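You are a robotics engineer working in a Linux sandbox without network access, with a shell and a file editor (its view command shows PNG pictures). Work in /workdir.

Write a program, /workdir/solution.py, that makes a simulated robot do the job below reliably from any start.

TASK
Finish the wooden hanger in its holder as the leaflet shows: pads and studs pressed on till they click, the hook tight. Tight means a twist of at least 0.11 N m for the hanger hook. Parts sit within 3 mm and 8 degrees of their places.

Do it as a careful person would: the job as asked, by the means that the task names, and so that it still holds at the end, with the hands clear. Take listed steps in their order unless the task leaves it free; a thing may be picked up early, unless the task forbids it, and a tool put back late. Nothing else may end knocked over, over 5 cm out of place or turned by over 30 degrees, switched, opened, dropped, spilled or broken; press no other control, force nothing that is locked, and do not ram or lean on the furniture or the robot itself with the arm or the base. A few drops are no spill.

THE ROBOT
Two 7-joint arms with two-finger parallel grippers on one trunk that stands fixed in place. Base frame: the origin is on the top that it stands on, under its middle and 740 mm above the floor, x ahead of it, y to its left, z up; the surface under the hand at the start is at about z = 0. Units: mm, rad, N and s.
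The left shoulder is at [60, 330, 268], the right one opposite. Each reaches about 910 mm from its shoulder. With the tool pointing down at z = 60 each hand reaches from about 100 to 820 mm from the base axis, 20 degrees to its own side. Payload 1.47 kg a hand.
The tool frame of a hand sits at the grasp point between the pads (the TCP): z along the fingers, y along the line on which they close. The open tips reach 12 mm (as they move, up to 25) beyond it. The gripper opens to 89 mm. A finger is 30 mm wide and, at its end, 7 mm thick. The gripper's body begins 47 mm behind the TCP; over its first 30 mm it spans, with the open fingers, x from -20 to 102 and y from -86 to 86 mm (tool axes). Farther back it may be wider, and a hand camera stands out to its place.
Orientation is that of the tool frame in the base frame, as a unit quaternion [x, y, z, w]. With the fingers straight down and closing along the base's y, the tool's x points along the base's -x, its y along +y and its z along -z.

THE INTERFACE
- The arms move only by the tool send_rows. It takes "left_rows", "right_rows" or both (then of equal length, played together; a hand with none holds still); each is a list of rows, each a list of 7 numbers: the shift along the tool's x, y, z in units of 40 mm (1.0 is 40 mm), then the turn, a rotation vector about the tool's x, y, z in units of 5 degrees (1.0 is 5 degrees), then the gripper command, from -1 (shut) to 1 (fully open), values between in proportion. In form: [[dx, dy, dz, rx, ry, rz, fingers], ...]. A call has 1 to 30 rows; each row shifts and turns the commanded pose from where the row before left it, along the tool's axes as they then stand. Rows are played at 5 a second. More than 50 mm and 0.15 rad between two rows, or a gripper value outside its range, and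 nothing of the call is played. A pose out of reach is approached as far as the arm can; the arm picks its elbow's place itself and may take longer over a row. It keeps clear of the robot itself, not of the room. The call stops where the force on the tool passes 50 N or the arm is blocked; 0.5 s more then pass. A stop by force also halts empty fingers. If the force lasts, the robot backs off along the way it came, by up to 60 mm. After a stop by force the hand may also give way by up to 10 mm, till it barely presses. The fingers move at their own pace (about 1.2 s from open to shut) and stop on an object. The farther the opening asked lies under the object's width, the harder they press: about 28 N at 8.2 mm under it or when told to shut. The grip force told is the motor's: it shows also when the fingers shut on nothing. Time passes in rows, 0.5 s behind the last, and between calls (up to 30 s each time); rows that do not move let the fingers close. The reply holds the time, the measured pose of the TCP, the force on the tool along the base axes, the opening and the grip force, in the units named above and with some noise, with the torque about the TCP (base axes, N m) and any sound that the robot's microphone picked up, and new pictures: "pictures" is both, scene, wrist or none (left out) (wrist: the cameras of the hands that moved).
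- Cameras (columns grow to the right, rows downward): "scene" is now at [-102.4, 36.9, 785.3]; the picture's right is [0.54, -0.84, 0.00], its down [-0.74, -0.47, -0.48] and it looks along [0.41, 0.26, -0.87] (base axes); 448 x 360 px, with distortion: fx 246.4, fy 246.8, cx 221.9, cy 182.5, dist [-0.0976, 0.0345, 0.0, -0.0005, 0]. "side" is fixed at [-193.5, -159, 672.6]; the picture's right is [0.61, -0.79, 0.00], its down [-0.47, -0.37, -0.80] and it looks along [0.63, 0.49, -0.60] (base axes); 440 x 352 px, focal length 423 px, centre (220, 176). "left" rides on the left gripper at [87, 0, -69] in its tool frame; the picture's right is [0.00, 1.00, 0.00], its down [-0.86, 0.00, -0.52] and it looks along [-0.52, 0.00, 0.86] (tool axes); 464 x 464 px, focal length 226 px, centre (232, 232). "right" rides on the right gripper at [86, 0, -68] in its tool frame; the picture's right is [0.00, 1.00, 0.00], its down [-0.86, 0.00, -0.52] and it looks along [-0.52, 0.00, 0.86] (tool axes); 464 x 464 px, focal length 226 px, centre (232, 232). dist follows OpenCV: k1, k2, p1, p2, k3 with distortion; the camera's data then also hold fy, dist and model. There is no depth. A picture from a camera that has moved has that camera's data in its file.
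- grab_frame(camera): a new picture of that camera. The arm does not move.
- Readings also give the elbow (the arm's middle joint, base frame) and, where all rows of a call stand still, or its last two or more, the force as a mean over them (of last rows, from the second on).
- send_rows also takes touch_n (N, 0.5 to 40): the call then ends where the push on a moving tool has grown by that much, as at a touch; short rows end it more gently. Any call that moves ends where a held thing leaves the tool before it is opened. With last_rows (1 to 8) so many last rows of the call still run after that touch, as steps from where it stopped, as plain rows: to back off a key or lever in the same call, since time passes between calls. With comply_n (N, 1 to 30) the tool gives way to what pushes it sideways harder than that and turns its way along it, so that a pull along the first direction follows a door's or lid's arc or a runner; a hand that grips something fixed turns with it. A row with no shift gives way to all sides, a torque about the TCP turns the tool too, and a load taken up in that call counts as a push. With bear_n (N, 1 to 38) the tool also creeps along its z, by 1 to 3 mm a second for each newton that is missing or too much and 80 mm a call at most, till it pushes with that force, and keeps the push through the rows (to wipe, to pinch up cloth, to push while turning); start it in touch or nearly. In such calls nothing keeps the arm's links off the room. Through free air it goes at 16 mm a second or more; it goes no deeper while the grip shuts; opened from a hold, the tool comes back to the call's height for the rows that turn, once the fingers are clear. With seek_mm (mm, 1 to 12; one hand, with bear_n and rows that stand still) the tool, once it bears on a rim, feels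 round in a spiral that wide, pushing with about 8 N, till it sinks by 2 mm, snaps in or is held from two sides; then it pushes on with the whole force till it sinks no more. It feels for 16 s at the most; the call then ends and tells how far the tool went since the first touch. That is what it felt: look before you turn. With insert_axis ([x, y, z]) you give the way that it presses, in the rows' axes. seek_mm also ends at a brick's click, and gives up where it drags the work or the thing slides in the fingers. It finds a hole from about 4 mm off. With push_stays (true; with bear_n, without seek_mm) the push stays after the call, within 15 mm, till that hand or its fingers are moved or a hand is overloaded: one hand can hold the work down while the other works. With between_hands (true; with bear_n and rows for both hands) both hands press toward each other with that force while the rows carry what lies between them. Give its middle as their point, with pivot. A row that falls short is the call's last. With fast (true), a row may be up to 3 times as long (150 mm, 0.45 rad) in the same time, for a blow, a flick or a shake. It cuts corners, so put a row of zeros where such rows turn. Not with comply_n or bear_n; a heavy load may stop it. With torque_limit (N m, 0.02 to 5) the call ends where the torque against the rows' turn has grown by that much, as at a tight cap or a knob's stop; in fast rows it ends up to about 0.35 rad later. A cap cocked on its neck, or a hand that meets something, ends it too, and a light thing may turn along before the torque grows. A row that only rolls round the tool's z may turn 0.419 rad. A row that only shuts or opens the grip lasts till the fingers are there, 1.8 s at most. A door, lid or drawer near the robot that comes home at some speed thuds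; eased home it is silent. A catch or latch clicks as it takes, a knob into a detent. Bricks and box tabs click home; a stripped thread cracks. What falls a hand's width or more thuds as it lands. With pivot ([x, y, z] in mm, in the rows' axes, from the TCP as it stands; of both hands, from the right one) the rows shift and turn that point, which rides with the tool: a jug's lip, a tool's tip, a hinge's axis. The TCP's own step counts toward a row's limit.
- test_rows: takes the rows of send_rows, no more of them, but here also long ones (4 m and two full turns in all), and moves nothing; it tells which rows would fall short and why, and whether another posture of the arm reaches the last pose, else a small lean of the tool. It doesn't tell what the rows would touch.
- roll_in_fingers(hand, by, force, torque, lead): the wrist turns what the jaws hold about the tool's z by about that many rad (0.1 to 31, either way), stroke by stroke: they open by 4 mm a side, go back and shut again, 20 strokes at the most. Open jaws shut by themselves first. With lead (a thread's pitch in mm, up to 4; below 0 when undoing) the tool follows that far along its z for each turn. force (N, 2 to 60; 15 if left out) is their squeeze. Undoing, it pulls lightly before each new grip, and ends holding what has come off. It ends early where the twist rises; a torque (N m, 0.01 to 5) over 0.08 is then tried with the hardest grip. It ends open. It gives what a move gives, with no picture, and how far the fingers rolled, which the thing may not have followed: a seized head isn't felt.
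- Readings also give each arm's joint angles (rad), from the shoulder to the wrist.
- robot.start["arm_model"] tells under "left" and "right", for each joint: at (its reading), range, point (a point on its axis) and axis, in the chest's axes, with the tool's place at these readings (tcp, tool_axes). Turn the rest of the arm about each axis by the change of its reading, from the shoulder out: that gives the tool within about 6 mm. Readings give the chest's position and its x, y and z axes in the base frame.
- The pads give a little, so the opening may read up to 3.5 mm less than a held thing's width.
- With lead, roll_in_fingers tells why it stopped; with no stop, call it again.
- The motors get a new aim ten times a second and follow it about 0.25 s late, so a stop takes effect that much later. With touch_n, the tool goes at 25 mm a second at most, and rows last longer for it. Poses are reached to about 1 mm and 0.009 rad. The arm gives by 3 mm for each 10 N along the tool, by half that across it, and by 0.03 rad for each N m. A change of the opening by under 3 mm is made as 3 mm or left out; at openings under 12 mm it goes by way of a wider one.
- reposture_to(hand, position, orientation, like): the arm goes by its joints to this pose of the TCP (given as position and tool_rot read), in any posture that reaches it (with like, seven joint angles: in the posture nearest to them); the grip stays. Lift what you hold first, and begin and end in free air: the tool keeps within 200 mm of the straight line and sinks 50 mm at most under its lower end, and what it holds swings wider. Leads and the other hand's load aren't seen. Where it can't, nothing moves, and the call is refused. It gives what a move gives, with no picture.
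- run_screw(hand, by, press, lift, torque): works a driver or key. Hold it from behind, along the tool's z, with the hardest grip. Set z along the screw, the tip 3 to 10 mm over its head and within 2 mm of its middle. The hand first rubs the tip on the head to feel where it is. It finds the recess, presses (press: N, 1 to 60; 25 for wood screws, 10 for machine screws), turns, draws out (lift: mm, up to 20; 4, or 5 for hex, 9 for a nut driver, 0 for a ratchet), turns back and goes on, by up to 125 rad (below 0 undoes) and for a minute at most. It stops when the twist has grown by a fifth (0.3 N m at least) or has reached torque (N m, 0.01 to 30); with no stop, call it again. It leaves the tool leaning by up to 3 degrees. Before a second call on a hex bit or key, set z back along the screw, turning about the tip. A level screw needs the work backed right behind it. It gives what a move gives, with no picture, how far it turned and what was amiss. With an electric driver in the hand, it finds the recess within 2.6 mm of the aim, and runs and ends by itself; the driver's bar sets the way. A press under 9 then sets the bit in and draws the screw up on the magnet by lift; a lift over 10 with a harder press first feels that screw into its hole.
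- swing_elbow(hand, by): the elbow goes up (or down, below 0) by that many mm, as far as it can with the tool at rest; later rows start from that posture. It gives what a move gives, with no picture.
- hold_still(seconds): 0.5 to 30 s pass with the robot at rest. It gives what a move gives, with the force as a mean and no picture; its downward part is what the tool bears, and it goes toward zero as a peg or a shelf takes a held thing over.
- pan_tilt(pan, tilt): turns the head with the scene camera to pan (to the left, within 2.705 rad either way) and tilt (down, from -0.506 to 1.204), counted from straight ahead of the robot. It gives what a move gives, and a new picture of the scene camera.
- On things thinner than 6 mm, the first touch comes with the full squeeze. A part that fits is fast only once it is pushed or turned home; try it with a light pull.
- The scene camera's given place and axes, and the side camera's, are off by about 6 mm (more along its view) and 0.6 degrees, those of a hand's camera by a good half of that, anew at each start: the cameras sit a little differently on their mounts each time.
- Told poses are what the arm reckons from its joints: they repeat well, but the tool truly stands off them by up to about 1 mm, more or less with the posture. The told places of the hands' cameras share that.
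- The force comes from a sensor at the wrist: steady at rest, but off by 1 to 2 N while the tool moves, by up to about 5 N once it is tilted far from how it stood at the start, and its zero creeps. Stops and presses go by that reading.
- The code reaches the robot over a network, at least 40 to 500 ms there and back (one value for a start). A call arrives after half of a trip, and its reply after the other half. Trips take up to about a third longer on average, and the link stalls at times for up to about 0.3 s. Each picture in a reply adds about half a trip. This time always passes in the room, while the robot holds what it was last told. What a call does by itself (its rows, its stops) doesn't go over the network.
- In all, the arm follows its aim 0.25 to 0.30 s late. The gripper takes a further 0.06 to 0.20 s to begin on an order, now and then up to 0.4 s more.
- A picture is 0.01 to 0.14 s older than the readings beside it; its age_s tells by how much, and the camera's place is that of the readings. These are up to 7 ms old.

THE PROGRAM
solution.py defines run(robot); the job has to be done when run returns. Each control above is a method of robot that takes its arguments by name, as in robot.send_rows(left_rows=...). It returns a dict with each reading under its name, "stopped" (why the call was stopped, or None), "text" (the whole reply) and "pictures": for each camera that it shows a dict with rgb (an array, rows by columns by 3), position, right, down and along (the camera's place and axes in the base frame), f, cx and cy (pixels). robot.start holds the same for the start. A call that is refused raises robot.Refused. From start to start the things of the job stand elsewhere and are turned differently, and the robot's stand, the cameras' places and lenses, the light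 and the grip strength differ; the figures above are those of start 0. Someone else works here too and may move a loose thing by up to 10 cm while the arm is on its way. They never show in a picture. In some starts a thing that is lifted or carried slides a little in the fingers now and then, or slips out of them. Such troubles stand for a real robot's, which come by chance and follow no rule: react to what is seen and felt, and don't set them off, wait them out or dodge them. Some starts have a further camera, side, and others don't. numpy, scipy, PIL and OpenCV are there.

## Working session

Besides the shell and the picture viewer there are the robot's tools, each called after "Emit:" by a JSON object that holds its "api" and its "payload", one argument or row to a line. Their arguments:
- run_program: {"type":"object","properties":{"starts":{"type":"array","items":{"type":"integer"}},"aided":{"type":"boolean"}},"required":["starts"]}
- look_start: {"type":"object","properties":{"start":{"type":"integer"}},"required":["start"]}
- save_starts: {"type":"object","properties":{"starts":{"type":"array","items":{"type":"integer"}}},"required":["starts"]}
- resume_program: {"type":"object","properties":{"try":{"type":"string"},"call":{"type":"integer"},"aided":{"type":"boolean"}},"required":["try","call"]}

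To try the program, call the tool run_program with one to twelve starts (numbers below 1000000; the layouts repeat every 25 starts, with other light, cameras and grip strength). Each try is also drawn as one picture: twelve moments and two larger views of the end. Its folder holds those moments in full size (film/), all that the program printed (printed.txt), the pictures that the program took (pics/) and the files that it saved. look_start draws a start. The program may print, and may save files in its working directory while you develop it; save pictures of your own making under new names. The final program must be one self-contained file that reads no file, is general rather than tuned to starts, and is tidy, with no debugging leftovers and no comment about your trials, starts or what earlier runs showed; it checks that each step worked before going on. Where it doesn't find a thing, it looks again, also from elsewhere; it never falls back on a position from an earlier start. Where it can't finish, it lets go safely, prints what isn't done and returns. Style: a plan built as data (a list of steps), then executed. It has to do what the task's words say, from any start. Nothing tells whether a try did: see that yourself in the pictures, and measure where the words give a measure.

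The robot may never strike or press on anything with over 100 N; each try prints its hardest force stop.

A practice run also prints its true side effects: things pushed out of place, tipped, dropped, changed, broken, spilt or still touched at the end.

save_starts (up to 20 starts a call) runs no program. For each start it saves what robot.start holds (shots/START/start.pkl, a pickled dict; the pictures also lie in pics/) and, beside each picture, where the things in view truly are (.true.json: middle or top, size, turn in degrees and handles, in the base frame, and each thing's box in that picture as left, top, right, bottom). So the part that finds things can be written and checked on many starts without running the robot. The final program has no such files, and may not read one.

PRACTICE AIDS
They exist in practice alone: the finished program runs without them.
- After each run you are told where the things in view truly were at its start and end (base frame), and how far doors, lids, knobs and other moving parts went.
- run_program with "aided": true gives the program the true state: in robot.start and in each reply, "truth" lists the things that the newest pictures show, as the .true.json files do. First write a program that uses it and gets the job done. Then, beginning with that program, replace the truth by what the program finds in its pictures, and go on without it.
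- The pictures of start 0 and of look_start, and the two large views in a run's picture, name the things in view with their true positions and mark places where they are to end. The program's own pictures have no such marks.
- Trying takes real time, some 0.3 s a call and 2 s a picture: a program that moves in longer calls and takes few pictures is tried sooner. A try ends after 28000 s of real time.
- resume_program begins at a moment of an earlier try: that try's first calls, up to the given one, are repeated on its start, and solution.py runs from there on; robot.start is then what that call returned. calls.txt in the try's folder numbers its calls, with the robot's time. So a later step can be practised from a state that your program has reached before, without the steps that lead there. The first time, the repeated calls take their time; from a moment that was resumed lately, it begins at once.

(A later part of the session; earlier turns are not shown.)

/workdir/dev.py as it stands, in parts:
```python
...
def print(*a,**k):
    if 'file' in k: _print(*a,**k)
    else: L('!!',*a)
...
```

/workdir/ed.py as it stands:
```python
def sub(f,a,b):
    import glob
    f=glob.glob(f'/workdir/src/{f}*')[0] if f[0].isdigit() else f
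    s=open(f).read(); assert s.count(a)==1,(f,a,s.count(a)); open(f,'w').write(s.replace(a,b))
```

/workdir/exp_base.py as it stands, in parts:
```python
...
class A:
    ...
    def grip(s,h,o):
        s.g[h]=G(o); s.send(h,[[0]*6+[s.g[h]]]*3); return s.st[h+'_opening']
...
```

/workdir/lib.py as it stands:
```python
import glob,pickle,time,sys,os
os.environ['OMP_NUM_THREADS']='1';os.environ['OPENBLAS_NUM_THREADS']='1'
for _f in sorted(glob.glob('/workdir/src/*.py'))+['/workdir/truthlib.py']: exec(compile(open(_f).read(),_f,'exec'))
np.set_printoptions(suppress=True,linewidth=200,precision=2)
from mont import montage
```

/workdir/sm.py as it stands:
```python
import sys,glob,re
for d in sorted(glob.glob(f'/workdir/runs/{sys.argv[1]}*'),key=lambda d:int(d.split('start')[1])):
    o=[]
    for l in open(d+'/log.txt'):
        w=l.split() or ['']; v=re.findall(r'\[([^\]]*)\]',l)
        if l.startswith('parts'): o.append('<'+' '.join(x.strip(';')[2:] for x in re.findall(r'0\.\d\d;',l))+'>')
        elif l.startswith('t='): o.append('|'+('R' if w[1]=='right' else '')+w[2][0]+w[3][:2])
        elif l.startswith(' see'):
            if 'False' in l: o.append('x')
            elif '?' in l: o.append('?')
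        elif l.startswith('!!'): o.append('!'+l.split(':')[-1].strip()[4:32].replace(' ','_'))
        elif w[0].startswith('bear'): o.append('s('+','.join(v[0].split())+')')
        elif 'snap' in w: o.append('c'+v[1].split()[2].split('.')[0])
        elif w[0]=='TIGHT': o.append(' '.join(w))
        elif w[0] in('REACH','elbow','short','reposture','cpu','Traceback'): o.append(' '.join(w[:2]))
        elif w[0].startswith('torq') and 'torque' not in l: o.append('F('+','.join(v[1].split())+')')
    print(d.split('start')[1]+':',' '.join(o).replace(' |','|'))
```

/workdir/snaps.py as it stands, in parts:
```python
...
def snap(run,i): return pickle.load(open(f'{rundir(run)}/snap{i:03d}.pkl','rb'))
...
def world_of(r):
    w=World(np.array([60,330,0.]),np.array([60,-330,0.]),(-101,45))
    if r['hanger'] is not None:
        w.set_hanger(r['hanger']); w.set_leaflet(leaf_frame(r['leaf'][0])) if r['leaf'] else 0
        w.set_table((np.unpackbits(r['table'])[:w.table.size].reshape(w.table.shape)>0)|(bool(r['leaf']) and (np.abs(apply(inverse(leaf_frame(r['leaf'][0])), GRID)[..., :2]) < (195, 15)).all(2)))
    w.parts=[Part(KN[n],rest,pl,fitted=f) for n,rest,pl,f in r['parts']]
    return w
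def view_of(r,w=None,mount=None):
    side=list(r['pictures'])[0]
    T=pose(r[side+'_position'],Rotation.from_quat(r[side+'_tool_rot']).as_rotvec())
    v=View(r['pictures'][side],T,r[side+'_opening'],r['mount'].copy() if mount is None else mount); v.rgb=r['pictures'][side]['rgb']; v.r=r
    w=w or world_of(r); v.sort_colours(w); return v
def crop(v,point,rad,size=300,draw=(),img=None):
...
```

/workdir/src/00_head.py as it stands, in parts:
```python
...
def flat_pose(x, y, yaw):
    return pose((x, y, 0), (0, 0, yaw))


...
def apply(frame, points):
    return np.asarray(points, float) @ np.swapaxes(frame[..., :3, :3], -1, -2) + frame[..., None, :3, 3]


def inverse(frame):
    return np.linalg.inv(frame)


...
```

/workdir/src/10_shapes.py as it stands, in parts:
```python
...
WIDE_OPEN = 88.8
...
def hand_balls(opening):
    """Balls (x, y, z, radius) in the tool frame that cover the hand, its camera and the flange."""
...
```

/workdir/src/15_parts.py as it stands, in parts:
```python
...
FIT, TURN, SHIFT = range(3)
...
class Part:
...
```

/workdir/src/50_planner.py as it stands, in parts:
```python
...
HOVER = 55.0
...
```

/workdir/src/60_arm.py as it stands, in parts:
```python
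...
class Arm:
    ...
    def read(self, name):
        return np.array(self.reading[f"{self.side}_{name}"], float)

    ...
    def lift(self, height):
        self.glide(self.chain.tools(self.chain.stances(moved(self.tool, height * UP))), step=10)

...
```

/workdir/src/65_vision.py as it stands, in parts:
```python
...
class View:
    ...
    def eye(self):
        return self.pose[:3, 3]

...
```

Emit:
{"api": "run_program", "payload": {
  "starts": [48,49,50,51,52,53,54,55],
  "aided": true
}}

```text
start 48: the program ran to its end; ended at 2122 s after 1189 calls; force stops 0; side effects: none; picture: runs/034_start48/film.png
truly, at the start (base frame, mm): size ring middle [194.0, 303.0, 8.0], turned 147.0 degrees; shoulder pad middle [117.0, 461.0, 15.0], turned 1.0 degrees; strap stud middle [260.0, 456.0, 8.0], turned -116.0 degrees; shoulder pad middle [292.0, 270.0, 15.0], turned 94.0 degrees; strap stud middle [185.0, 537.0, 8.0], turned 106.0 degrees; hanger hook middle [343.0, 494.0, 7.0], turned -37.0 degrees; hanger leaflet middle [565.0, 209.0, 133.0], turned -97.0 degrees; small wooden hanger middle [388.0, 348.0, 75.0], turned -94.0 degrees; small blue t-shirt middle [366.0, -181.0, 24.0], its own corners (two of the hem, then the upper outer ends) [[350.0, -158.0, 2.0], [311.0, -111.0, 3.0], [333.0, -103.0, 4.0], [419.0, -229.0, 1.0]], the middle of its top edge [381.0, -62.0, 2.0], 26% lying open
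truly, at the end (base frame, mm): size ring middle [388.0, 349.0, 118.0], turned 40.0 degrees; shoulder pad middle [380.0, 225.0, 53.0], turned -94.0 degrees; strap stud middle [393.0, 415.0, 91.0], turned -121.0 degrees; shoulder pad middle [397.0, 472.0, 53.0], turned -94.0 degrees; strap stud middle [384.0, 282.0, 91.0], turned 1.0 degrees; hanger hook middle [388.0, 349.0, 167.0], turned -94.0 degrees; folded orange t-shirt middle [318.0, -520.0, 30.0], turned -92.0 degrees; folded white t-shirt middle [324.0, -527.0, 10.0], turned -95.0 degrees; small blue t-shirt middle [366.0, -181.0, 24.0], its own corners (two of the hem, then the upper outer ends) [[350.0, -158.0, 2.0], [311.0, -111.0, 3.0], [333.0, -103.0, 4.0], [419.0, -229.0, 1.0]], the middle of its top edge [381.0, -62.0, 2.0], 26% lying open

start 49: the program ran to its end; ended at 1818 s after 834 calls; force stops 0; side effects: none; picture: runs/034_start49/film.png
truly, at the start (base frame, mm): size ring middle [253.0, 488.0, 8.0], turned 22.0 degrees; shoulder pad middle [261.0, 273.0, 15.0], turned -167.0 degrees; strap stud middle [282.0, 397.0, 8.0], turned -48.0 degrees; shoulder pad middle [146.0, 420.0, 15.0], turned -84.0 degrees; strap stud middle [160.0, 492.0, 8.0], turned -153.0 degrees; hanger hook middle [296.0, 573.0, 7.0], turned 171.0 degrees; small blue t-shirt middle [395.0, -34.0, 24.0], its own corners (two of the hem, then the upper outer ends) [[377.0, -13.0, 2.0], [334.0, 30.0, 3.0], [354.0, 40.0, 4.0], [453.0, -77.0, 1.0]], the middle of its top edge [398.0, 86.0, 2.0], 26% lying open
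truly, at the end (base frame, mm): size ring middle [364.0, 493.0, 118.0], turned -18.0 degrees; shoulder pad middle [368.0, 369.0, 53.0], turned 92.0 degrees; strap stud middle [366.0, 426.0, 91.0], turned 70.0 degrees; shoulder pad middle [359.0, 617.0, 53.0], turned 92.0 degrees; strap stud middle [361.0, 560.0, 91.0], turned 104.0 degrees; hanger hook middle [364.0, 493.0, 167.0], turned -89.0 degrees; folded orange t-shirt middle [382.0, -377.0, 30.0], turned -86.0 degrees; folded white t-shirt middle [389.0, -383.0, 10.0], turned -89.0 degrees; cedar block middle [187.0, -599.0, 9.0], turned -96.0 degrees

start 50: the program ran to its end; ended at 6057 s after 2307 calls; force stops 1, the hardest at 50 N; side effects: none; picture: runs/034_start50/film.png
truly, at the start (base frame, mm): size ring middle [333.0, 132.0, 8.0], turned -180.0 degrees; shoulder pad middle [246.0, 373.0, 15.0], turned -76.0 degrees; strap stud middle [205.0, 101.0, 8.0], turned 107.0 degrees; shoulder pad middle [333.0, 385.0, 15.0], turned -147.0 degrees; strap stud middle [294.0, 221.0, 8.0], turned -5.0 degrees; hanger hook middle [382.0, 224.0, 7.0], turned 137.0 degrees; hanger leaflet middle [611.0, 125.0, 133.0], turned -111.0 degrees; small wooden hanger middle [448.0, 190.0, 75.0], turned -104.0 degrees
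truly, at the end (base frame, mm): size ring middle [448.0, 190.0, 118.0], turned -101.0 degrees; shoulder pad middle [418.0, 70.0, 53.0], turned 76.0 degrees; strap stud middle [432.0, 125.0, 91.0], turned -93.0 degrees; shoulder pad middle [478.0, 310.0, 53.0], turned -104.0 degrees; strap stud middle [465.0, 255.0, 91.0], turned 102.0 degrees; hanger hook middle [375.0, 15.0, 12.0], turned -78.0 degrees; small blue t-shirt middle [330.0, -326.0, 24.0], its own corners (two of the hem, then the upper outer ends) [[319.0, -301.0, 2.0], [289.0, -247.0, 3.0], [311.0, -244.0, 4.0], [374.0, -383.0, 1.0]], the middle of its top edge [366.0, -212.0, 2.0], 26% lying open; folded orange t-shirt middle [221.0, -651.0, 30.0], turned -103.0 degrees; folded white t-shirt middle [226.0, -659.0, 10.0], turned -105.0 degrees

start 51: the program ran to its end; ended at 3173 s after 1460 calls; force stops 0; side effects: none; picture: runs/034_start51/film.png
truly, at the start (base frame, mm): size ring middle [311.0, 345.0, 8.0], turned 152.0 degrees; shoulder pad middle [193.0, 342.0, 15.0], turned -162.0 degrees; strap stud middle [269.0, 209.0, 8.0], turned -39.0 degrees; shoulder pad middle [208.0, 153.0, 15.0], turned 105.0 degrees; strap stud middle [317.0, 131.0, 8.0], turned 123.0 degrees; hanger hook middle [363.0, 299.0, 7.0], turned 167.0 degrees; small wooden hanger middle [418.0, 242.0, 75.0], turned -99.0 degrees; hanger leaflet middle [603.0, 223.0, 133.0], turned -96.0 degrees
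truly, at the end (base frame, mm): size ring middle [417.0, 242.0, 118.0], turned 79.0 degrees; shoulder pad middle [436.0, 364.0, 53.0], turned 81.0 degrees; strap stud middle [408.0, 176.0, 91.0], turned 44.0 degrees; shoulder pad middle [399.0, 119.0, 53.0], turned -98.0 degrees; strap stud middle [428.0, 308.0, 91.0], turned 19.0 degrees; hanger hook middle [362.0, 171.0, 11.0], turned 179.0 degrees; small blue t-shirt middle [350.0, -283.0, 24.0], its own corners (two of the hem, then the upper outer ends) [[336.0, -258.0, 2.0], [301.0, -208.0, 3.0], [323.0, -202.0, 4.0], [399.0, -335.0, 1.0]], the middle of its top edge [375.0, -165.0, 2.0], 26% lying open; folded orange t-shirt middle [272.0, -617.0, 30.0], turned -97.0 degrees; folded white t-shirt middle [278.0, -624.0, 10.0], turned -100.0 degrees

start 52: the program ran to its end; ended at 3265 s after 1540 calls; force stops 0; side effects: none; picture: runs/034_start52/film.png
truly, at the start (base frame, mm): size ring middle [248.0, 516.0, 8.0], turned 63.0 degrees; shoulder pad middle [329.0, 240.0, 15.0], turned -117.0 degrees; strap stud middle [318.0, 51.0, 8.0], turned 163.0 degrees; shoulder pad middle [274.0, 334.0, 15.0], turned -175.0 degrees; strap stud middle [381.0, 356.0, 8.0], turned -8.0 degrees; hanger hook middle [238.0, 245.0, 7.0], turned -122.0 degrees; small wooden hanger middle [438.0, 291.0, 75.0], turned -104.0 degrees; hanger leaflet middle [599.0, 153.0, 133.0], turned -106.0 degrees; small blue t-shirt middle [323.0, -226.0, 24.0], its own corners (two of the hem, then the upper outer ends) [[311.0, -200.0, 2.0], [281.0, -147.0, 3.0], [303.0, -143.0, 4.0], [366.0, -282.0, 1.0]], the middle of its top edge [358.0, -111.0, 2.0], 26% lying open
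truly, at the end (base frame, mm): size ring middle [248.0, 516.0, 8.0], turned 63.0 degrees; shoulder pad middle [329.0, 240.0, 15.0], turned -117.0 degrees; strap stud middle [412.0, 189.0, 62.0], turned -12.0 degrees; shoulder pad middle [274.0, 334.0, 15.0], turned -175.0 degrees; strap stud middle [453.0, 355.0, 91.0], turned 159.0 degrees; hanger hook middle [238.0, 245.0, 7.0], turned -122.0 degrees; folded orange t-shirt middle [215.0, -551.0, 30.0], turned -102.0 degrees; folded white t-shirt middle [220.0, -559.0, 10.0], turned -105.0 degrees; small blue t-shirt middle [323.0, -226.0, 24.0], its own corners (two of the hem, then the upper outer ends) [[311.0, -200.0, 2.0], [281.0, -147.0, 3.0], [303.0, -143.0, 4.0], [366.0, -282.0, 1.0]], the middle of its top edge [358.0, -111.0, 2.0], 26% lying open

start 53: the program ran to its end; ended at 1283 s after 718 calls; force stops 0; side effects: none; picture: runs/034_start53/film.png
truly, at the start (base frame, mm): size ring middle [373.0, 156.0, 8.0], turned 67.0 degrees; shoulder pad middle [349.0, 316.0, 15.0], turned -119.0 degrees; strap stud middle [279.0, 244.0, 8.0], turned 35.0 degrees; shoulder pad middle [189.0, 236.0, 15.0], turned 9.0 degrees; strap stud middle [280.0, 303.0, 8.0], turned -91.0 degrees; hanger hook middle [443.0, 372.0, 41.0], turned 112.0 degrees; hanger leaflet middle [663.0, 170.0, 133.0], turned -105.0 degrees; small wooden hanger middle [466.0, 259.0, 75.0], turned -102.0 degrees; small blue t-shirt middle [370.0, -261.0, 24.0], its own corners (two of the hem, then the upper outer ends) [[358.0, -236.0, 2.0], [326.0, -184.0, 3.0], [348.0, -180.0, 4.0], [416.0, -316.0, 1.0]], the middle of its top edge [401.0, -146.0, 2.0], 26% lying open
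truly, at the end (base frame, mm): size ring middle [466.0, 260.0, 118.0], turned 145.0 degrees; shoulder pad middle [492.0, 381.0, 53.0], turned -102.0 degrees; strap stud middle [453.0, 194.0, 91.0], turned -10.0 degrees; shoulder pad middle [441.0, 138.0, 53.0], turned -102.0 degrees; strap stud middle [480.0, 325.0, 91.0], turned 14.0 degrees; hanger hook middle [466.0, 259.0, 167.0], turned -101.0 degrees; folded orange t-shirt middle [274.0, -591.0, 30.0], turned -100.0 degrees; small blue t-shirt middle [370.0, -261.0, 24.0], its own corners (two of the hem, then the upper outer ends) [[358.0, -236.0, 2.0], [326.0, -184.0, 3.0], [348.0, -180.0, 4.0], [416.0, -316.0, 1.0]], the middle of its top edge [401.0, -146.0, 2.0], 26% lying open; folded white t-shirt middle [280.0, -599.0, 10.0], turned -103.0 degrees

start 54: the program ran to its end; ended at 2629 s after 1569 calls; force stops 0; side effects: none; picture: runs/034_start54/film.png
truly, at the start (base frame, mm): size ring middle [228.0, 480.0, 8.0], turned -55.0 degrees; shoulder pad middle [298.0, 326.0, 15.0], turned -144.0 degrees; strap stud middle [298.0, 433.0, 8.0], turned 20.0 degrees; shoulder pad middle [391.0, 144.0, 15.0], turned 45.0 degrees; strap stud middle [288.0, 152.0, 8.0], turned -31.0 degrees; hanger hook middle [269.0, 588.0, 7.0], turned 95.0 degrees; small blue t-shirt middle [404.0, -133.0, 24.0], its own corners (two of the hem, then the upper outer ends) [[388.0, -110.0, 2.0], [349.0, -63.0, 3.0], [371.0, -56.0, 4.0], [457.0, -182.0, 1.0]], the middle of its top edge [419.0, -15.0, 2.0], 26% lying open; hanger leaflet middle [640.0, 346.0, 133.0], turned -96.0 degrees
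truly, at the end (base frame, mm): size ring middle [428.0, 395.0, 118.0], turned -9.0 degrees; shoulder pad middle [437.0, 519.0, 53.0], turned -94.0 degrees; strap stud middle [433.0, 462.0, 91.0], turned 125.0 degrees; shoulder pad middle [421.0, 272.0, 53.0], turned 85.0 degrees; strap stud middle [424.0, 329.0, 91.0], turned 47.0 degrees; hanger hook middle [545.0, 260.0, 39.0], turned -95.0 degrees; folded orange t-shirt middle [354.0, -473.0, 30.0], turned -93.0 degrees; folded white t-shirt middle [360.0, -480.0, 10.0], turned -95.0 degrees; small blue t-shirt middle [404.0, -133.0, 24.0], its own corners (two of the hem, then the upper outer ends) [[388.0, -110.0, 2.0], [349.0, -63.0, 3.0], [371.0, -56.0, 4.0], [457.0, -182.0, 1.0]], the middle of its top edge [419.0, -15.0, 2.0], 26% lying open

start 55: the program ran to its end; ended at 3009 s after 1395 calls; force stops 1, the hardest at 59 N; side effects: none; picture: runs/034_start55/film.png
truly, at the start (base frame, mm): size ring middle [309.0, 401.0, 8.0], turned 20.0 degrees; shoulder pad middle [292.0, 155.0, 15.0], turned -75.0 degrees; strap stud middle [237.0, 80.0, 8.0], turned -147.0 degrees; shoulder pad middle [255.0, 279.0, 15.0], turned -141.0 degrees; strap stud middle [207.0, 527.0, 8.0], turned 169.0 degrees; hanger hook middle [381.0, 362.0, 7.0], turned -27.0 degrees; hanger leaflet middle [586.0, 217.0, 133.0], turned -100.0 degrees; small wooden hanger middle [417.0, 271.0, 75.0], turned -104.0 degrees
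truly, at the end (base frame, mm): size ring middle [133.0, 348.0, 10.0], turned 8.0 degrees; shoulder pad middle [448.0, 391.0, 53.0], turned 75.0 degrees; strap stud middle [433.0, 336.0, 91.0], turned -13.0 degrees; shoulder pad middle [385.0, 151.0, 53.0], turned -105.0 degrees; strap stud middle [399.0, 207.0, 91.0], turned 64.0 degrees; hanger hook middle [379.0, 20.0, 7.0], turned -76.0 degrees; small blue t-shirt middle [296.0, -244.0, 24.0], its own corners (two of the hem, then the upper outer ends) [[284.0, -218.0, 2.0], [255.0, -165.0, 3.0], [277.0, -161.0, 4.0], [339.0, -301.0, 1.0]], the middle of its top edge [332.0, -130.0, 2.0], 26% lying open; folded orange t-shirt middle [184.0, -568.0, 30.0], turned -103.0 degrees; folded white t-shirt middle [189.0, -576.0, 10.0], turned -106.0 degrees
```

```bash
cd /workdir && cat > tail.py <<'E'
import sys,re,glob
for a in sys.argv[2:]:
    L=open(glob.glob(f'runs/{a}')[0]+'/log.txt').read().split('\n')
    k=max(i for i,l in enumerate(L) if 'DROP' in l or 'slip at' in l)
    print('==',a,sum('DROP' in l for l in L),'drops',len(L)-k,'lines on')
    for l in L[k:k+int(sys.argv[1])]: print(re.sub(r' +',' ',l.replace('.0,',',').replace('.0]',']'))[:150])
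E
python3 tail.py 16 034_start50 034_start51 034_start52 034_start54 034_start55; grep -n "passed its\|50 N" -B6 -A3 runs/034_start5[05]/log.txt | cut -c1-190 | head -50
```

```text
== 034_start50 6 drops 206 lines on
 slip at [427.9 164.1 227. ] r404b-24z227y70p0
 see [148] False blind ([375, 15, 12], -78, 88)
 see [149] False blind ([375, 15, 12], -78, 88)
 see [149] False hook upright [351. 109.9 0. ] 0.82 ([375, 15, 12], -78, 88)
 see [150] False hook upright [351. 109.9 0. ] 0.82 ([375, 15, 12], -78, 88)
!! screw the hook tight: the hook is not where it was
parts [151, 152, 153, 154, 155, 156, 157] hook upright [345. 10. 103.] 0.53;
 see [159] False blind ([375, 15, 12], -78, 88)
 see [160] False blind ([375, 15, 12], -78, 88)
 see [161] False blind ([375, 15, 12], -78, 88)
 see [161] False hook upright [345.3 9.6 102.9] 0.53 ([375, 15, 12], -78, 88)
 see [162] True hook upright [346.5 8.2 15.4] 0.57 ([375, 15, 12], -78, 88)
 see [163] False blind ([375, 15, 12], -78, 88)
 see [165] False blind ([375, 15, 12], -78, 88)
 see [166] False blind ([375, 15, 12], -78, 88)
 see [166] False hook upright [346.5 8.2 15.4] 0.57 ([375, 15, 12], -78, 88)
== 034_start51 6 drops 48 lines on
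 slip at [355.3 258.1 245.1] r304b-14z245y-75p0
 see [103] False blind ([362, 171, 11], 179, 89)
 see [104] False blind ([362, 171, 11], 179, 89)
 see [104] False hook upright [352.8 196.1 0. ] 0.78 ([362, 171, 11], 179, 89)
 see [105] False hook upright [352.8 196.1 0. ] 0.78 ([362, 171, 11], 179, 89)
!! screw the hook tight: the hook is not where it was
parts [106, 107, 108, 109, 110, 111, 112]
!! screw the hook tight: found no hook that the fingers can get at
parts [113, 114, 115, 116, 117, 118, 119]
!! screw the hook tight: found no hook that the fingers can get at
parts [120, 121, 122, 123, 124, 125, 126]
!! screw the hook tight: found no hook that the fingers can get at
parts [127, 128, 129, 130, 131, 132, 133]
!! screw the hook tight: found no hook that the fingers can get at
parts [134, 135, 136, 137, 138, 139, 140]
!! screw the hook tight: found no hook that the fingers can get at
== 034_start52 1 drops 175 lines on
 slip at [418.4 215.9 158.4] r376b-18z158y-79p-0
 see [30] False blind ([412, 189, 62], -12, 123)
 see [31] False blind ([412, 189, 62], -12, 123)
 see [31] False stud upright [381.1 135.4 0. ] 0.89 ([412, 189, 62], -12, 123)
 see [32] False stud upright [381.1 135.4 0. ] 0.89 ([412, 189, 62], -12, 123)
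!! press on the right stud: the stud is not where it was
parts [33, 34, 35, 36, 37, 38, 39] pad upright [273. 334. 5.] 0.94; pad upright [328. 240. 63.] 0.94; size ring upright [248. 516. -1.] 0.86; stud lyi
 see [40, 41] False stud lying [413. 187.9 68.6] 0.83 ([412, 189, 62], -12, 123)
 see [41] True stud lying [411.9 187.9 75.3] 0.74 ([412, 189, 62], -12, 123)
 see [42, 43] False stud lying [411.9 187.9 75.3] 0.74 ([412, 189, 62], -12, 123)
 see [43] True stud lying [ 416.2 183.3 -149. ] 0.66 ([412, 189, 62], -12, 123)
 see [45] False blind ([412, 189, 62], -12, 123)
 see [44, 46] False stud lying [ 416.2 183.3 -149. ] 0.66 ([412, 189, 62], -12, 123)
!! press on the right stud: the stud is not where it was
parts [47, 48, 49, 50, 51, 52, 53] pad upright [274. 334. 4.] 0.94; pad upright [328. 239. 63.] 0.93; size ring upright [248. 516. -1.] 0.85; stud lyi
 see [54, 55] False stud lying [413.8 187.7 63.5] 0.84 ? ([412, 189, 62], -12, 123)
== 034_start54 8 drops 46 lines on
 slip at [428.9 336.8 219.2] r369b1z219y75p1
 see [124] False blind ([545, 260, 39], -95, 36)
 see [125] False blind ([545, 260, 39], -95, 36)
 see [125] False hook upright [387.2 231.7 0. ] 0.8 ([545, 260, 39], -95, 36)
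 see [126] False hook upright [387.2 231.7 0. ] 0.8 ([545, 260, 39], -95, 36)
!! screw the hook tight: the hook is not where it was
parts [127, 128, 129, 130, 131, 132, 133]
!! screw the hook tight: found no hook that the fingers can get at
parts [134, 135, 136, 137, 138, 139, 140]
!! screw the hook tight: found no hook that the fingers can get at
parts [141, 142, 143, 144, 145, 146, 147]
!! screw the hook tight: found no hook that the fingers can get at
parts [148, 149, 150, 151, 152, 153, 154]
!! screw the hook tight: found no hook that the fingers can get at
parts [155, 156, 157, 158, 159, 160, 161]
!! screw the hook tight: found no hook that the fingers can get at
== 034_start55 5 drops 55 lines on
 slip at [376.6 277.6 190.7] r321b-9z191y-95p-0
 see [177] False blind ([133, 348, 10], 8, 90)
 see [178] False blind ([133, 348, 10], 8, 90)
 see [178] False size ring upright [342.4 339.5 0. ] 0.84 ([133, 348, 10], 8, 90)
 see [179] False size ring upright [342.4 339.5 0. ] 0.84 ([133, 348, 10], 8, 90)
!! slip the size ring over the post: the size ring is not where it was
parts [180, 181, 182, 183, 184, 185, 186] size ring lying [133. 348. 8.] 0.86; hook lying right [379. 19. 13.] 0.79;
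 see [187, 188] True size ring lying [132.1 347.7 92.5] 0.7 ([133, 348, 10], 8, 90)
!! slip the size ring over the post: found no size ring that the fingers can get at
 see [188, 189] True size ring lying [132. 347.9 95.4] 0.71 ([133, 348, 10], 8, 90)
!! slip the size ring over the post: found no size ring that the fingers can get at
 see [189, 190] True size ring lying [131.9 347.8 95.2] 0.71 ([133, 348, 10], 8, 90)
!! slip the size ring over the post: found no size ring that the fingers can get at
 see [190, 191] True size ring lying [131.8 348.2 98.3] 0.71 ([133, 348, 10], 8, 90)
!! slip the size ring over the post: found no size ring that the fingers can get at
 see [191, 192] True size ring lying [132. 348.1 95.5] 0.72 ([133, 348, 10], 8, 90)
runs/034_start50/log.txt-110-t=1094.3 left FIT pad r444b-36z70y-69p-0 w 36 56 -> r444b-36z70y-68p-0 [419.   69.6  76. ]
runs/034_start50/log.txt-111- see [84, 85, 86] True pad upright [418.1  68.3  75.2] 0.89  ([418.0, 69.0, 54.0], 75.0, 0)
runs/034_start50/log.txt-112-  DROP pad [124.    0.  125.2]
runs/034_start50/log.txt-113-!! press on the right pad: the part slipped out of the fingers
runs/034_start50/log.txt-114-  slip at [418.4  69.9 124.5] r443b-36z124y-68p-0
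runs/034_start50/log.txt-115-    [422.1  86.8 116.8] F [ 0.7 -1.2 -0.4] o 0.0   the force on th
runs/034_start50/log.txt:116:!! press on the right pad: the arm did not get there (stopped in row 10 (left hand): the force on the tool passed its limit at 50 N (the readings are from after 
runs/034_start50/log.txt-117-    touc12 [422.   72.2 119.3] F [ 0.6 -1.2  0.9] o 0.0  
runs/034_start50/log.txt-118-!! press on the right pad: the arm did not get there (stopped in row 16 (left hand): the force on the tool changed by as much as was asked; the commanded pose no
runs/034_start50/log.txt-119- see [87, 88] True pad on end [419.6  75.  -94.1] 0.84  ([414.0, 75.0, 71.0], 153.0, 90)
```

```bash
cd /workdir && grep -n "the force on th" -B7 -A4 runs/034_start55/log.txt | cut -c1-170 | head -40; grep -n "limit" runs/034_start55/calls.txt | cut -c1-200 | head -5; python3 sm.py 034 | sed 's/<[0-9 ]*>/<>/g; s/part_slipped_out_of_the_fing/SLIP/g; s/_is_not_where_it_wa[s]*/?/g' | cut -c1-900
```

```text
36-t=513.1 left FIT stud r373b1z108y76p-0 w 16 36 -> r374b1z108y75p-0 [433.4 335.8   0.6]
37- see [39, 40, 41] True stud upright [433.3 335.2  -7.6] 0.89  ([433.0, 336.0, 92.0], -9.0, 0)
38-  held 42 [433.4 336.1 162.4] 15.5 ([433.0, 337.0, 147.0], -10.0, 0)
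39-    touc2.5 [-1.   0.5  6.8] F [-0.4 -0.2 -0.3] o 15.5  
40-    bear8 seek4 [ 1.   0.8 -0.9] F [-0.4 -0.2  0.5] o 15.5   it sank and bea
41-    top 1.5
42-    touc33.8 [432.  335.7 127.5] F [ 0.   1.2 15.3] o 0.0 snap 
43:    [434.3 343.8 127.6] F [-0.7 -0.6  3.2] o 0.0   the force on th
44- see [44] False blind ([426.0, 369.0, 25.0], 8.0, 180)
45- see [43, 45] True stud inverted [426.7 368.8 -11.1] 0.79 ? ([426.0, 369.0, 25.0], 8.0, 180)
46- see [43, 45, 46] True stud inverted [426.4 368.5  -5.8] 0.78 ? ([426.0, 369.0, 25.0], 8.0, 180)
47- see [47] False blind ([426.0, 369.0, 25.0], 8.0, 180)
48: <>|Sst|Tst|Fst !SLIP x x|Sst|Tst x|Fst !SLIP reposture left x x x x|Sst|Tst|Fst c30|Sst|Tst|Fst s(-2.,0.9,0.9) c15|Fpa s(0.6,-0.1,0.2) c22|Spa|Fpa !SLIP x x|Spa|Fpa !SLIP x x|Spa|Tpa|Fpa s(-0.4,0.3,0.6) c24|Ssi|Fsi !SLIP x x ?|Fsi !SLIP x x ?|Ssi|Fsi|Sho x|Tho|Fho !SLIP x x x x|Sho|Tho|Fho !SLIP reposture left|Sho|Tho|Fho reposture left F(0.2,1.1,-2.1) F(0.2,1.3,-1.7) F(0.2,1.2,-1.7) F(0.1,1.5,-2.) F(0.1,1.4,-1.8) F(-1.2,-1.2,-1.1) TIGHT True 0.22 -1.1 !he_hanger_is_finished. cpu 352
49: <>|Tst|Fst !SLIP x x|Sst|Tst|Fst !SLIP x x x x|Tst|Fst s(2.4,2.6,0.6) c16 x x x x !stud? <>|Sho|Sst !stud_does_not_lie_as_it_seem|Fst c22|Spa|Fpa !SLIP x x|Fpa !SLIP x x x|Spa|Tpa|Tpa|Fpa s(1.,-0.5,1.3) c31|Spa|Fpa c23|Fsi|Tho !hook_does_not_lie_as_it_seem|Tho|Fho s(0.3,-2.2,3.) TIGHT True 0.25 -2.7 !he_hanger_is_finished. cpu 298
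50: <>|Sst|Tst|Fst !SLIP x x x|Sst !SLIP x x|Sst|Sst ? ?|Tst ?|Tst|Fst !SLIP x x|Sst|Tst reposture left|Fst c22|Tst|Fst c16|Fpa c23|Spa|Fpa !SLIP|Fpa !SLIP x x x ?|Fpa !pad_does_not_lie_as_it_seeme|Fpa !pad_does_not_lie_as_it_seeme|Fpa !SLIP !force_on_the_tool_passed_its !force_on_the_tool_changed_by|Spa|Tpa|Fpa !SLIP x x|Spa|Tpa|Tpa|Fpa c22|Fsi !fingers_closed_to_0.0_mm_on_ x x ?|Fsi s(1.9,-0.4,-0.1)|Sho|Tho !SLIP x x|Sho reposture left|Tho|Fho !SLIP x reposture left x|Sho|Tho|Fho !SLIP x x x x !hook? <> x x x x x x x x x x !hook? <> x x x x x x ? x ? x ? x !hook? <> x x x x ? x x x x !hook? <> x x x x x x x x x x !hook? <> x x x x x x x x !hook? <> x x x x x x x x x x !hook? <> x x x x x x x x x x !hook? <> x x x x x x x x !hook? <> x x x x x x x x x !hook? <> x x x x x x x x !hook? <> x x x x ? x x x x !hook? <> x x x x x x ? x x x !hook? <> x x x x x x x x x x !hook? <> x x x x x x ?
51: <>|Sst|Tst|Fst !SLIP x x x x !stud?|Sst|Tst|Fst !SLIP x x|Sst|Tst x|Fst c11 <>|Sst|Tst|Fst c28|Spa|Fpa !SLIP x x ?|Tpa|Fpa s(1.8,-0.2,0.5) c25|Fpa !SLIP x x|Fpa s(1.6,-0.9,-0.5) c21|Fsi|Sho|Tho reposture left|Fho !SLIP x|Fho !SLIP x x x x !hook? <> !d_no_hook_that_the_fingers_c <> !d_no_hook_that_the_fingers_c <> !d_no_hook_that_the_fingers_c <> !d_no_hook_that_the_fingers_c <> !d_no_hook_that_the_fingers_c <> !d_no_hook_that_the_fingers_c <> !d_no_hook_that_the_fingers_c <> !d_no_hook_that_the_fingers_c <> !d_no_hook_that_the_fingers_c <> !d_no_hook_that_the_fingers_c <> !d_no_hook_that_the_fingers_c <> !d_no_hook_that_the_fingers_c <> !d_no_hook_that_the_fingers_c <> !d_no_hook_that_the_fingers_c <> !d_no_hook_that_the_fingers_c <> !d_no_hook_that_the_fingers_c <> !d_no_hook_that_the_fingers_c <> !d_no_hook_that_the_fingers_c <> !d_no_hook_that_the_fingers_c !d_not_screw_the_hook_t
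52: <>|Sst|Tst|Fst s(2.4,2.7,0.7) c29|Sst|Tst|Fst !SLIP x x x x !stud? <> x x x x !stud? <> x x x x !stud? <> x x x x !stud? <> x x x x !stud? <> x x ? x x !stud? <> x x x x !stud? <> x x x x !stud? <> x x x x !stud? <> x x x x !stud? <> x x x x !stud? <> x x x x !stud? reposture left <> x x reposture left x x !stud? <> x x x ? x x !stud? <> x x x x x !stud? <> x x x x !stud? reposture left <> x x x x !stud? <> x x x x !stud? <> x x x x !stud? <> x x x x !stud? <> x x x x !stud? !d_not_press_on_the_right_stu !s_on_the_right_stud;_press_o cpu 1299
53: <>|Tst|Fst s(2.,0.9,-0.8)|Sst|Tst|Fst s(-0.5,0.7,1.) c23|Fpa c28|Spa !SLIP x x|Spa|Tpa|Fpa c25|Fsi !SLIP|Fsi !SLIP x x ?|Ssi|Fsi|Fho !SLIP x x|Tho|Fho !SLIP|Sho|Tho reposture left|Fho TIGHT True 0.22 -0.1 !he_hanger_is_finished. cpu 255
54: <>|Sst !fingers_closed_to_0.0_mm_on_ x x|Sst|Tst|Fst !SLIP x reposture left x|Tst|Fst !SLIP x x x|Sst|Tst|Fst s(1.9,-1.3,0.7) c21 x|Sst|Tst x|Fst c15|Fpa c28|Fpa !SLIP x x x|Spa|Tpa|Fpa !SLIP x x x|Spa|Fpa s(-2.1,-0.2,0.8) c23|Fsi !SLIP x x ?|Fsi !SLIP x x|Ssi|Tsi|Fsi reposture left|Tho|Fho !SLIP x|Sho|Tho|Fho !SLIP x x x x !hook? <> !d_no_hook_that_the_fingers_c <> !d_no_hook_that_the_fingers_c <> !d_no_hook_that_the_fingers_c <> !d_no_hook_that_the_fingers_c <> !d_no_hook_that_the_fingers_c <> !d_no_hook_that_the_fingers_c <> !d_no_hook_that_the_fingers_c <> !d_no_hook_that_the_fingers_c <> !d_no_hook_that_the_fingers_c <> !d_no_hook_that_the_fingers_c <> !d_no_hook_that_the_fingers_c <> !d_no_hook_that_the_fingers_c <> !d_no_hook_that_the_fingers_c <> !d_no_hook_that_the_fingers_c <> !d_no_hook_that_the_fingers_c <> !d_no_hook_that_the_fingers_c <> !d_no_hook_that_the_fingers_c <>
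55: <>|Tst|Fst !SLIP x x x x !stud?|Sst|Tst|Fst !SLIP x x x x !stud? <>|Fst s(1.,0.8,-0.9) c15 x ? ? x ? ? !d_no_stud_that_the_fingers_c !d_no_stud_that_the_fingers_c !d_no_stud_that_the_fingers_c !d_no_stud_that_the_fingers_c ? ? ? x|Sho ?|Sst ? !stud_does_not_lie_as_it_seem ?|Sst ? !stud_does_not_lie_as_it_seem ? !d_no_stud_that_the_fingers_c|Sst ? ? ?|Sst ?|Sst x ?|Sst|Tst ? x|Tst|Fst c15|Spa|Fpa !SLIP|Fpa !SLIP x x|Fpa !pad_stopped_19.0_mm_above_ho|Fpa !pad_stopped_19.8_mm_above_ho|Fpa !pad_stopped_19.9_mm_above_ho|Fpa !pad_stopped_19.2_mm_above_ho|Fpa !pad_stopped_22.6_mm_above_ho|Fpa !pad_stopped_23.6_mm_above_ho|Fpa !pad_stopped_22.4_mm_above_ho|Fpa !pad_stopped_23.6_mm_above_ho|Fpa !pad_stopped_23.8_mm_above_ho|Fpa !pad_stopped_23.7_mm_above_ho|Fpa !pad_stopped_24.5_mm_above_ho x x|Spa|Spa|Tpa|Tpa|Fpa c29 x x x x !pad? <>|Fpa c22|Fsi !SLIP x x x x !size_ring? <> !d_no_size_ring_t
```

```bash
cd /workdir && sed -n 48,135p runs/034_start55/log.txt | sed 's/  */ /g; s/\.0,/,/g' | grep -v "^!!" | cut -c1-130 | awk 'NR<12 || NR%3==0' | head -40; grep -n "pad stopped" -B4 runs/034_start55/log.txt | sed 's/  */ /g; s/\.0,/,/g' | cut -c1-140 | head -14; grep -c . runs/034_start55/calls.txt; awk '$0 ~ /5[45][0-9]\.[0-9]/' runs/034_start55/calls.txt | cut -c1-160 | head -30
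```

```text
 see [43, 45, 46] True stud inverted [426.4 368.5 -5.8] 0.78 ? ([426, 369, 25.0], 8, 180)
 see [43, 45, 46, 48] True stud inverted [426.3 368.7 -6.1] 0.79 ? ([426, 369, 25.0], 8, 180)
 see [48, 49] True stud upright [426.4 369.8 7.2] 0.74 ([426, 369, 25.0], 8, 180)
 see [49, 50] True stud upright [425.7 368.2 5.5] 0.72 ([426, 369, 25.0], 8, 180)
 see [50, 51] True stud inverted [426.2 368.3 8.4] 0.78 ([426, 369, 25.0], 8, 180)
 see [51, 52] True stud inverted [426.2 369.3 -1.1] 0.76 ? ([426, 369, 25.0], 8, 180)
 see [51, 52, 53] True stud inverted [426. 368.7 -5.7] 0.76 ? ([426, 369, 25.0], 8, 180)
 see [51, 52, 53, 54] True stud inverted [426.3 368.8 -3.3] 0.77 ? ([426, 369, 25.0], 8, 180)
 see [56] False blind ([381, 362, 7.0], -27, 97)
 see [55, 57] True hook lying right [382.3 362.7 63.3] 0.59 ([381, 362, 7.0], -27, 97)
t=757.9 left SHIFT hook r298b2z25y106p-0 w 12 30 -> r420b-47z25y107p-0 [380. 20. 15.]
 see [55, 57, 58] True hook lying right [381.5 361.3 64.2] 0.62 ([381, 362, 7.0], -27, 97)
 see [52, 53, 54, 59] True stud upright [426.4 368.8 -2.4] 0.77 ? ([426, 369, 25.0], 8, 180)
 see [53, 54, 59, 60] True stud inverted [426.3 368.8 -5.8] 0.8 ? ([426, 369, 25.0], 8, 180)
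t=862.3 left SHIFT stud r355b7z40y-20p-8 w 16 24 -> r286b4z28y-94p-8 [345. 335. -75.]
 see [63, 64, 65] True stud inverted [345.1 335.3 -3.4] 0.83 ? 
 see [64, 65, 66, 67] True stud inverted [345.1 335.1 1.1] 0.84 ? 
 see [68, 69, 70] True stud inverted [240.4 91.3 -8.7] 0.84 ([241, 91, 13.0], 7, 180)
 see [71, 73, 74] True stud inverted [275.4 19.7 -5.3] 0.85 ([275, 20, 13.0], 44, 180)
 see [76, 77] True stud inverted [310.1 -49.9 0.3] 0.85 ([310, -50, 13.0], 49, 180)
 see [79] False blind ([277, -51, 8.0], 106, 87)
 see [80, 81, 82] True stud lying [277. -51.1 14.1] 0.91 ([277, -51, 8.0], 106, 87)
 see [83, 84, 85] True stud upright [238.2 -49.9 2.4] 0.87 ([239, -50, 13.0], 129, 0)
 top 1.7
t=1265.9 left SHIFT pad r205b-15z32y-36p15 w 42 60 -> r303b-54z32y-36p15 [240. 90. 0.]
t=1318.2 left FIT pad r302b-53z32y-127p-0 w 36 56 -> r392b9z70y67p-0 [ 447.6 391. -104.4]
 slip at [426.2 387.3 123.9] r371b9z124y66p0
 see [93, 94, 95] True pad upright [314.3 249.7 104. ] 0.93 ([315, 250, 15.0], -76, 0)
 see [96] False blind ([448, 391, 54.0], -103, 0)
 see [98, 99] True pad upright [447. 396.1 75.8] 0.85 ([448, 391, 54.0], -103, 0)
 held 101 [447.1 391.5 124.6] 35.9 ([446, 388, 97.0], -104, 1)
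t=1495.7 left FIT pad r390b10z82y66p-0 w 36 46 -> r392b9z70y67p-0 [447.6 391. 75.6]
 touc2.5 [-0.5 0.1 19.8] F [-0.2 -0.4 1.7] o 35.9 
123-t=1430.9 left FIT pad r393b10z82y66p-0 w 36 46 -> r392b9z70y67p-0 [447.6 391. 75.6]
124- see [98, 99, 100] True pad upright [447.7 395.6 76.2] 0.87 ([448, 391, 54.0], -103, 0)
125- held 101 [447.1 391.5 124.6] 35.9 ([446, 388, 97.0], -104, 1)
126- touc2.5 [-0. -0.2 19. ] F [ 0. -0.7 0.1] o 35.9 
127:!! press on the left pad: the pad stopped 19.0 mm above home
--
129-t=1495.7 left FIT pad r390b10z82y66p-0 w 36 46 -> r392b9z70y67p-0 [447.6 391. 75.6]
130- see [102, 103, 104] True pad upright [445.8 394.7 76. ] 0.87 ([447, 392, 54.0], -104, 0)
131- held 105 [447.4 391.7 124.8] 35.9 ([446, 389, 96.0], -105, 1)
132- touc2.5 [-0.5 0.1 19.8] F [-0.2 -0.4 1.7] o 35.9 
133:!! press on the left pad: the pad stopped 19.8 mm above home
--
136-t=1557.2 left FIT pad r388b10z82y64p-0 w 36 46 -> r392b9z70y67p-0 [447.6 391. 75.6]
137- see [106, 107, 108] True pad upright [442.8 394.6 71.9] 0.8 ([442, 392, 60.0], -104, 26)
1395
259 542.8 s send_rows
260 544.9 s send_rows
261 549.1 s send_rows
262 550.9 s send_rows
263 553.2 s send_rows
264 555.2 s send_rows
265 556.5 s send_rows
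266 558.7 s send_rows
714 1540.4 s send_rows
715 1541.6 s send_rows
716 1543.5 s send_rows
717 1545.7 s send_rows
718 1546.2 s test_rows
719 1547.8 s send_rows
720 1548.9 s send_rows
721 1552.5 s test_rows
722 1556.1 s send_rows
723 1557.2 s send_rows
1206 2540.7 s swing_elbow
1207 2541.9 s send_rows
1208 2543.2 s send_rows
```

```bash
cd /workdir && sed -n 259,285p runs/034_start55/calls.txt | tr '\n' ';'; python3 -c "
from snaps import *
for i in (42,43,44):
    r=snap('034_start55',i); print(i,r['time_s'],r['left_position'],r['left_joint angles'],r['left_opening'])
"; tail -3 runs/034_start55/printed.txt | cut -c1-300; ls runs/034_start55/film
```

```text
259 542.8 s send_rows;260 544.9 s send_rows;261 549.1 s send_rows;262 550.9 s send_rows;263 553.2 s send_rows;264 555.2 s send_rows;265 556.5 s send_rows;266 558.7 s send_rows;267 561.5 s send_rows;268 563.0 s send_rows;269 564.4 s send_rows;270 565.8 s send_rows;271 567.6 s send_rows;272 569.9 s send_rows;273 570.3 s test_rows;274 572.6 s send_rows;275 573.8 s send_rows;276 575.1 s send_rows;277 576.2 s send_rows;278 577.2 s send_rows;279 578.5 s test_rows;280 585.3 s send_rows;281 587.2 s send_rows;282 588.2 s send_rows;283 589.6 s test_rows;284 596.4 s send_rows;285 599.2 s send_rows;42 538.2 [433.4, 336.1, 162.4] [-0.677, -0.291, 0.644, 2.482, 0.216, 0.908, 1.134] 15.5
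43 577.2 [434.2, 343.8, 127.6] [-0.719, -0.218, 0.682, 2.538, 0.201, 0.773, 1.641] 0.0
44 588.2 [425.8, 368.3, 123.2] [-0.379, -0.271, 0.37, 2.686, -0.23, 0.585, -1.925] 0.0
00_0s.png
01_58s.png
02_133s.png
03_271s.png
04_424s.png
05_697s.png
06_965s.png
07_1190s.png
08_1468s.png
09_2009s.png
10_2473s.png
11_3009s.png
```

```bash
cd /workdir && cat > e.py <<'E'
from ed import sub
sub('70','''        cover = hand_balls(WIDE_OPEN)
''','''        cover = np.vstack([hand_balls(opening) for opening in np.linspace(0, WIDE_OPEN, 4)])
''')
sub('50','''        """Fits the part if it can; else turns it, or shifts it to where there is room. Without a home it only shifts."""
''','''        """Fits the part if it can; else turns it, or shifts it to where there is room.

        Without a home it only shifts, and so it does with a part that is not on the table, where it may lie any way.
        """
''')
sub('50','(SHIFT,) if home is None else','(SHIFT,) if home is None or part.raised else')
sub('15','''    @property
    def symmetry(self):
''','''    @property
    def raised(self):
        return self.place[2, 3] > 1

    @property
    def symmetry(self):
''')
sub('30','borne = part.place[2, 3] < 1 or','borne = not part.raised or')
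sub('15','''        self.grips.setdefault(rest, []).extend(replace(grip, rest_after=rest_after, tool_after=motion @ grip.tool) for grip in grips)
''','''        turns = Part(self, rest, np.eye(4)).symmetry if grips[0].purpose == TURN else 1
        for turned in (flat_pose(0, 0, k * 2 * np.pi / turns) for k in range(turns)):
            self.grips.setdefault(rest, []).extend(
                replace(grip, tool=turned @ grip.tool, rest_after=rest_after, tool_after=motion @ grip.tool) for grip in grips)
''')
sub('80','''            part.place, self.load = flat_pose(*(self.arm.tool + part.place)[:2, 3] / 2, 0), None
''','''            part.place, self.load = flat_pose(*(3 * self.arm.tool + part.place)[:2, 3] / 4, 0), None
            self.arm.lift(HOVER)
''')
E
python3 e.py; cat > t3.py <<'E'
from snaps import *
from PIL import Image
rows=[]
for run,c,I in (('034_start50',(375,15,12.),(153,154,158,159,160,161)),('034_start51',(362,171,11.),(103,104,105,108,109,110)),('034_start54',(545,260,39.),(126,129,130,131,132,133))):
    ims=[]
    for i in I:
        r=snap(run,i); w=world_of(r); v=view_of(r,w); ims.append(crop(v,np.array(c),70,230))
    print(apply(inverse(w.hanger),[c]),[t for t in r['truth'] if 'hook' in t['name']])
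    rows.append(np.hstack(ims))
Image.fromarray(np.vstack(rows)).save('v/a.png')
E
python3 t3.py
```

```text
[[187.66 -29.48  12.  ]] [{'name': 'hanger hook', 'centre': [375.0, 15.0, 12.0], 'size': [48.0, 22.0, 82.0], 'yaw': -78.0, 'tilt': 88, 'foot_top_z': [-11.0, 35.0]}]
[[ 78.99 -44.27  11.  ]] [{'name': 'hanger hook', 'centre': [362.0, 171.0, 11.0], 'size': [48.0, 22.0, 82.0], 'yaw': 179.0, 'tilt': 89, 'foot_top_z': [-10.0, 32.0]}]
[[127.09 125.06  39.  ]] [{'name': 'hanger hook', 'centre': [545.0, 260.0, 39.0], 'size': [48.0, 22.0, 82.0], 'yaw': -95.0, 'tilt': 36, 'foot_top_z': [-5.0, 83.0]}]
```

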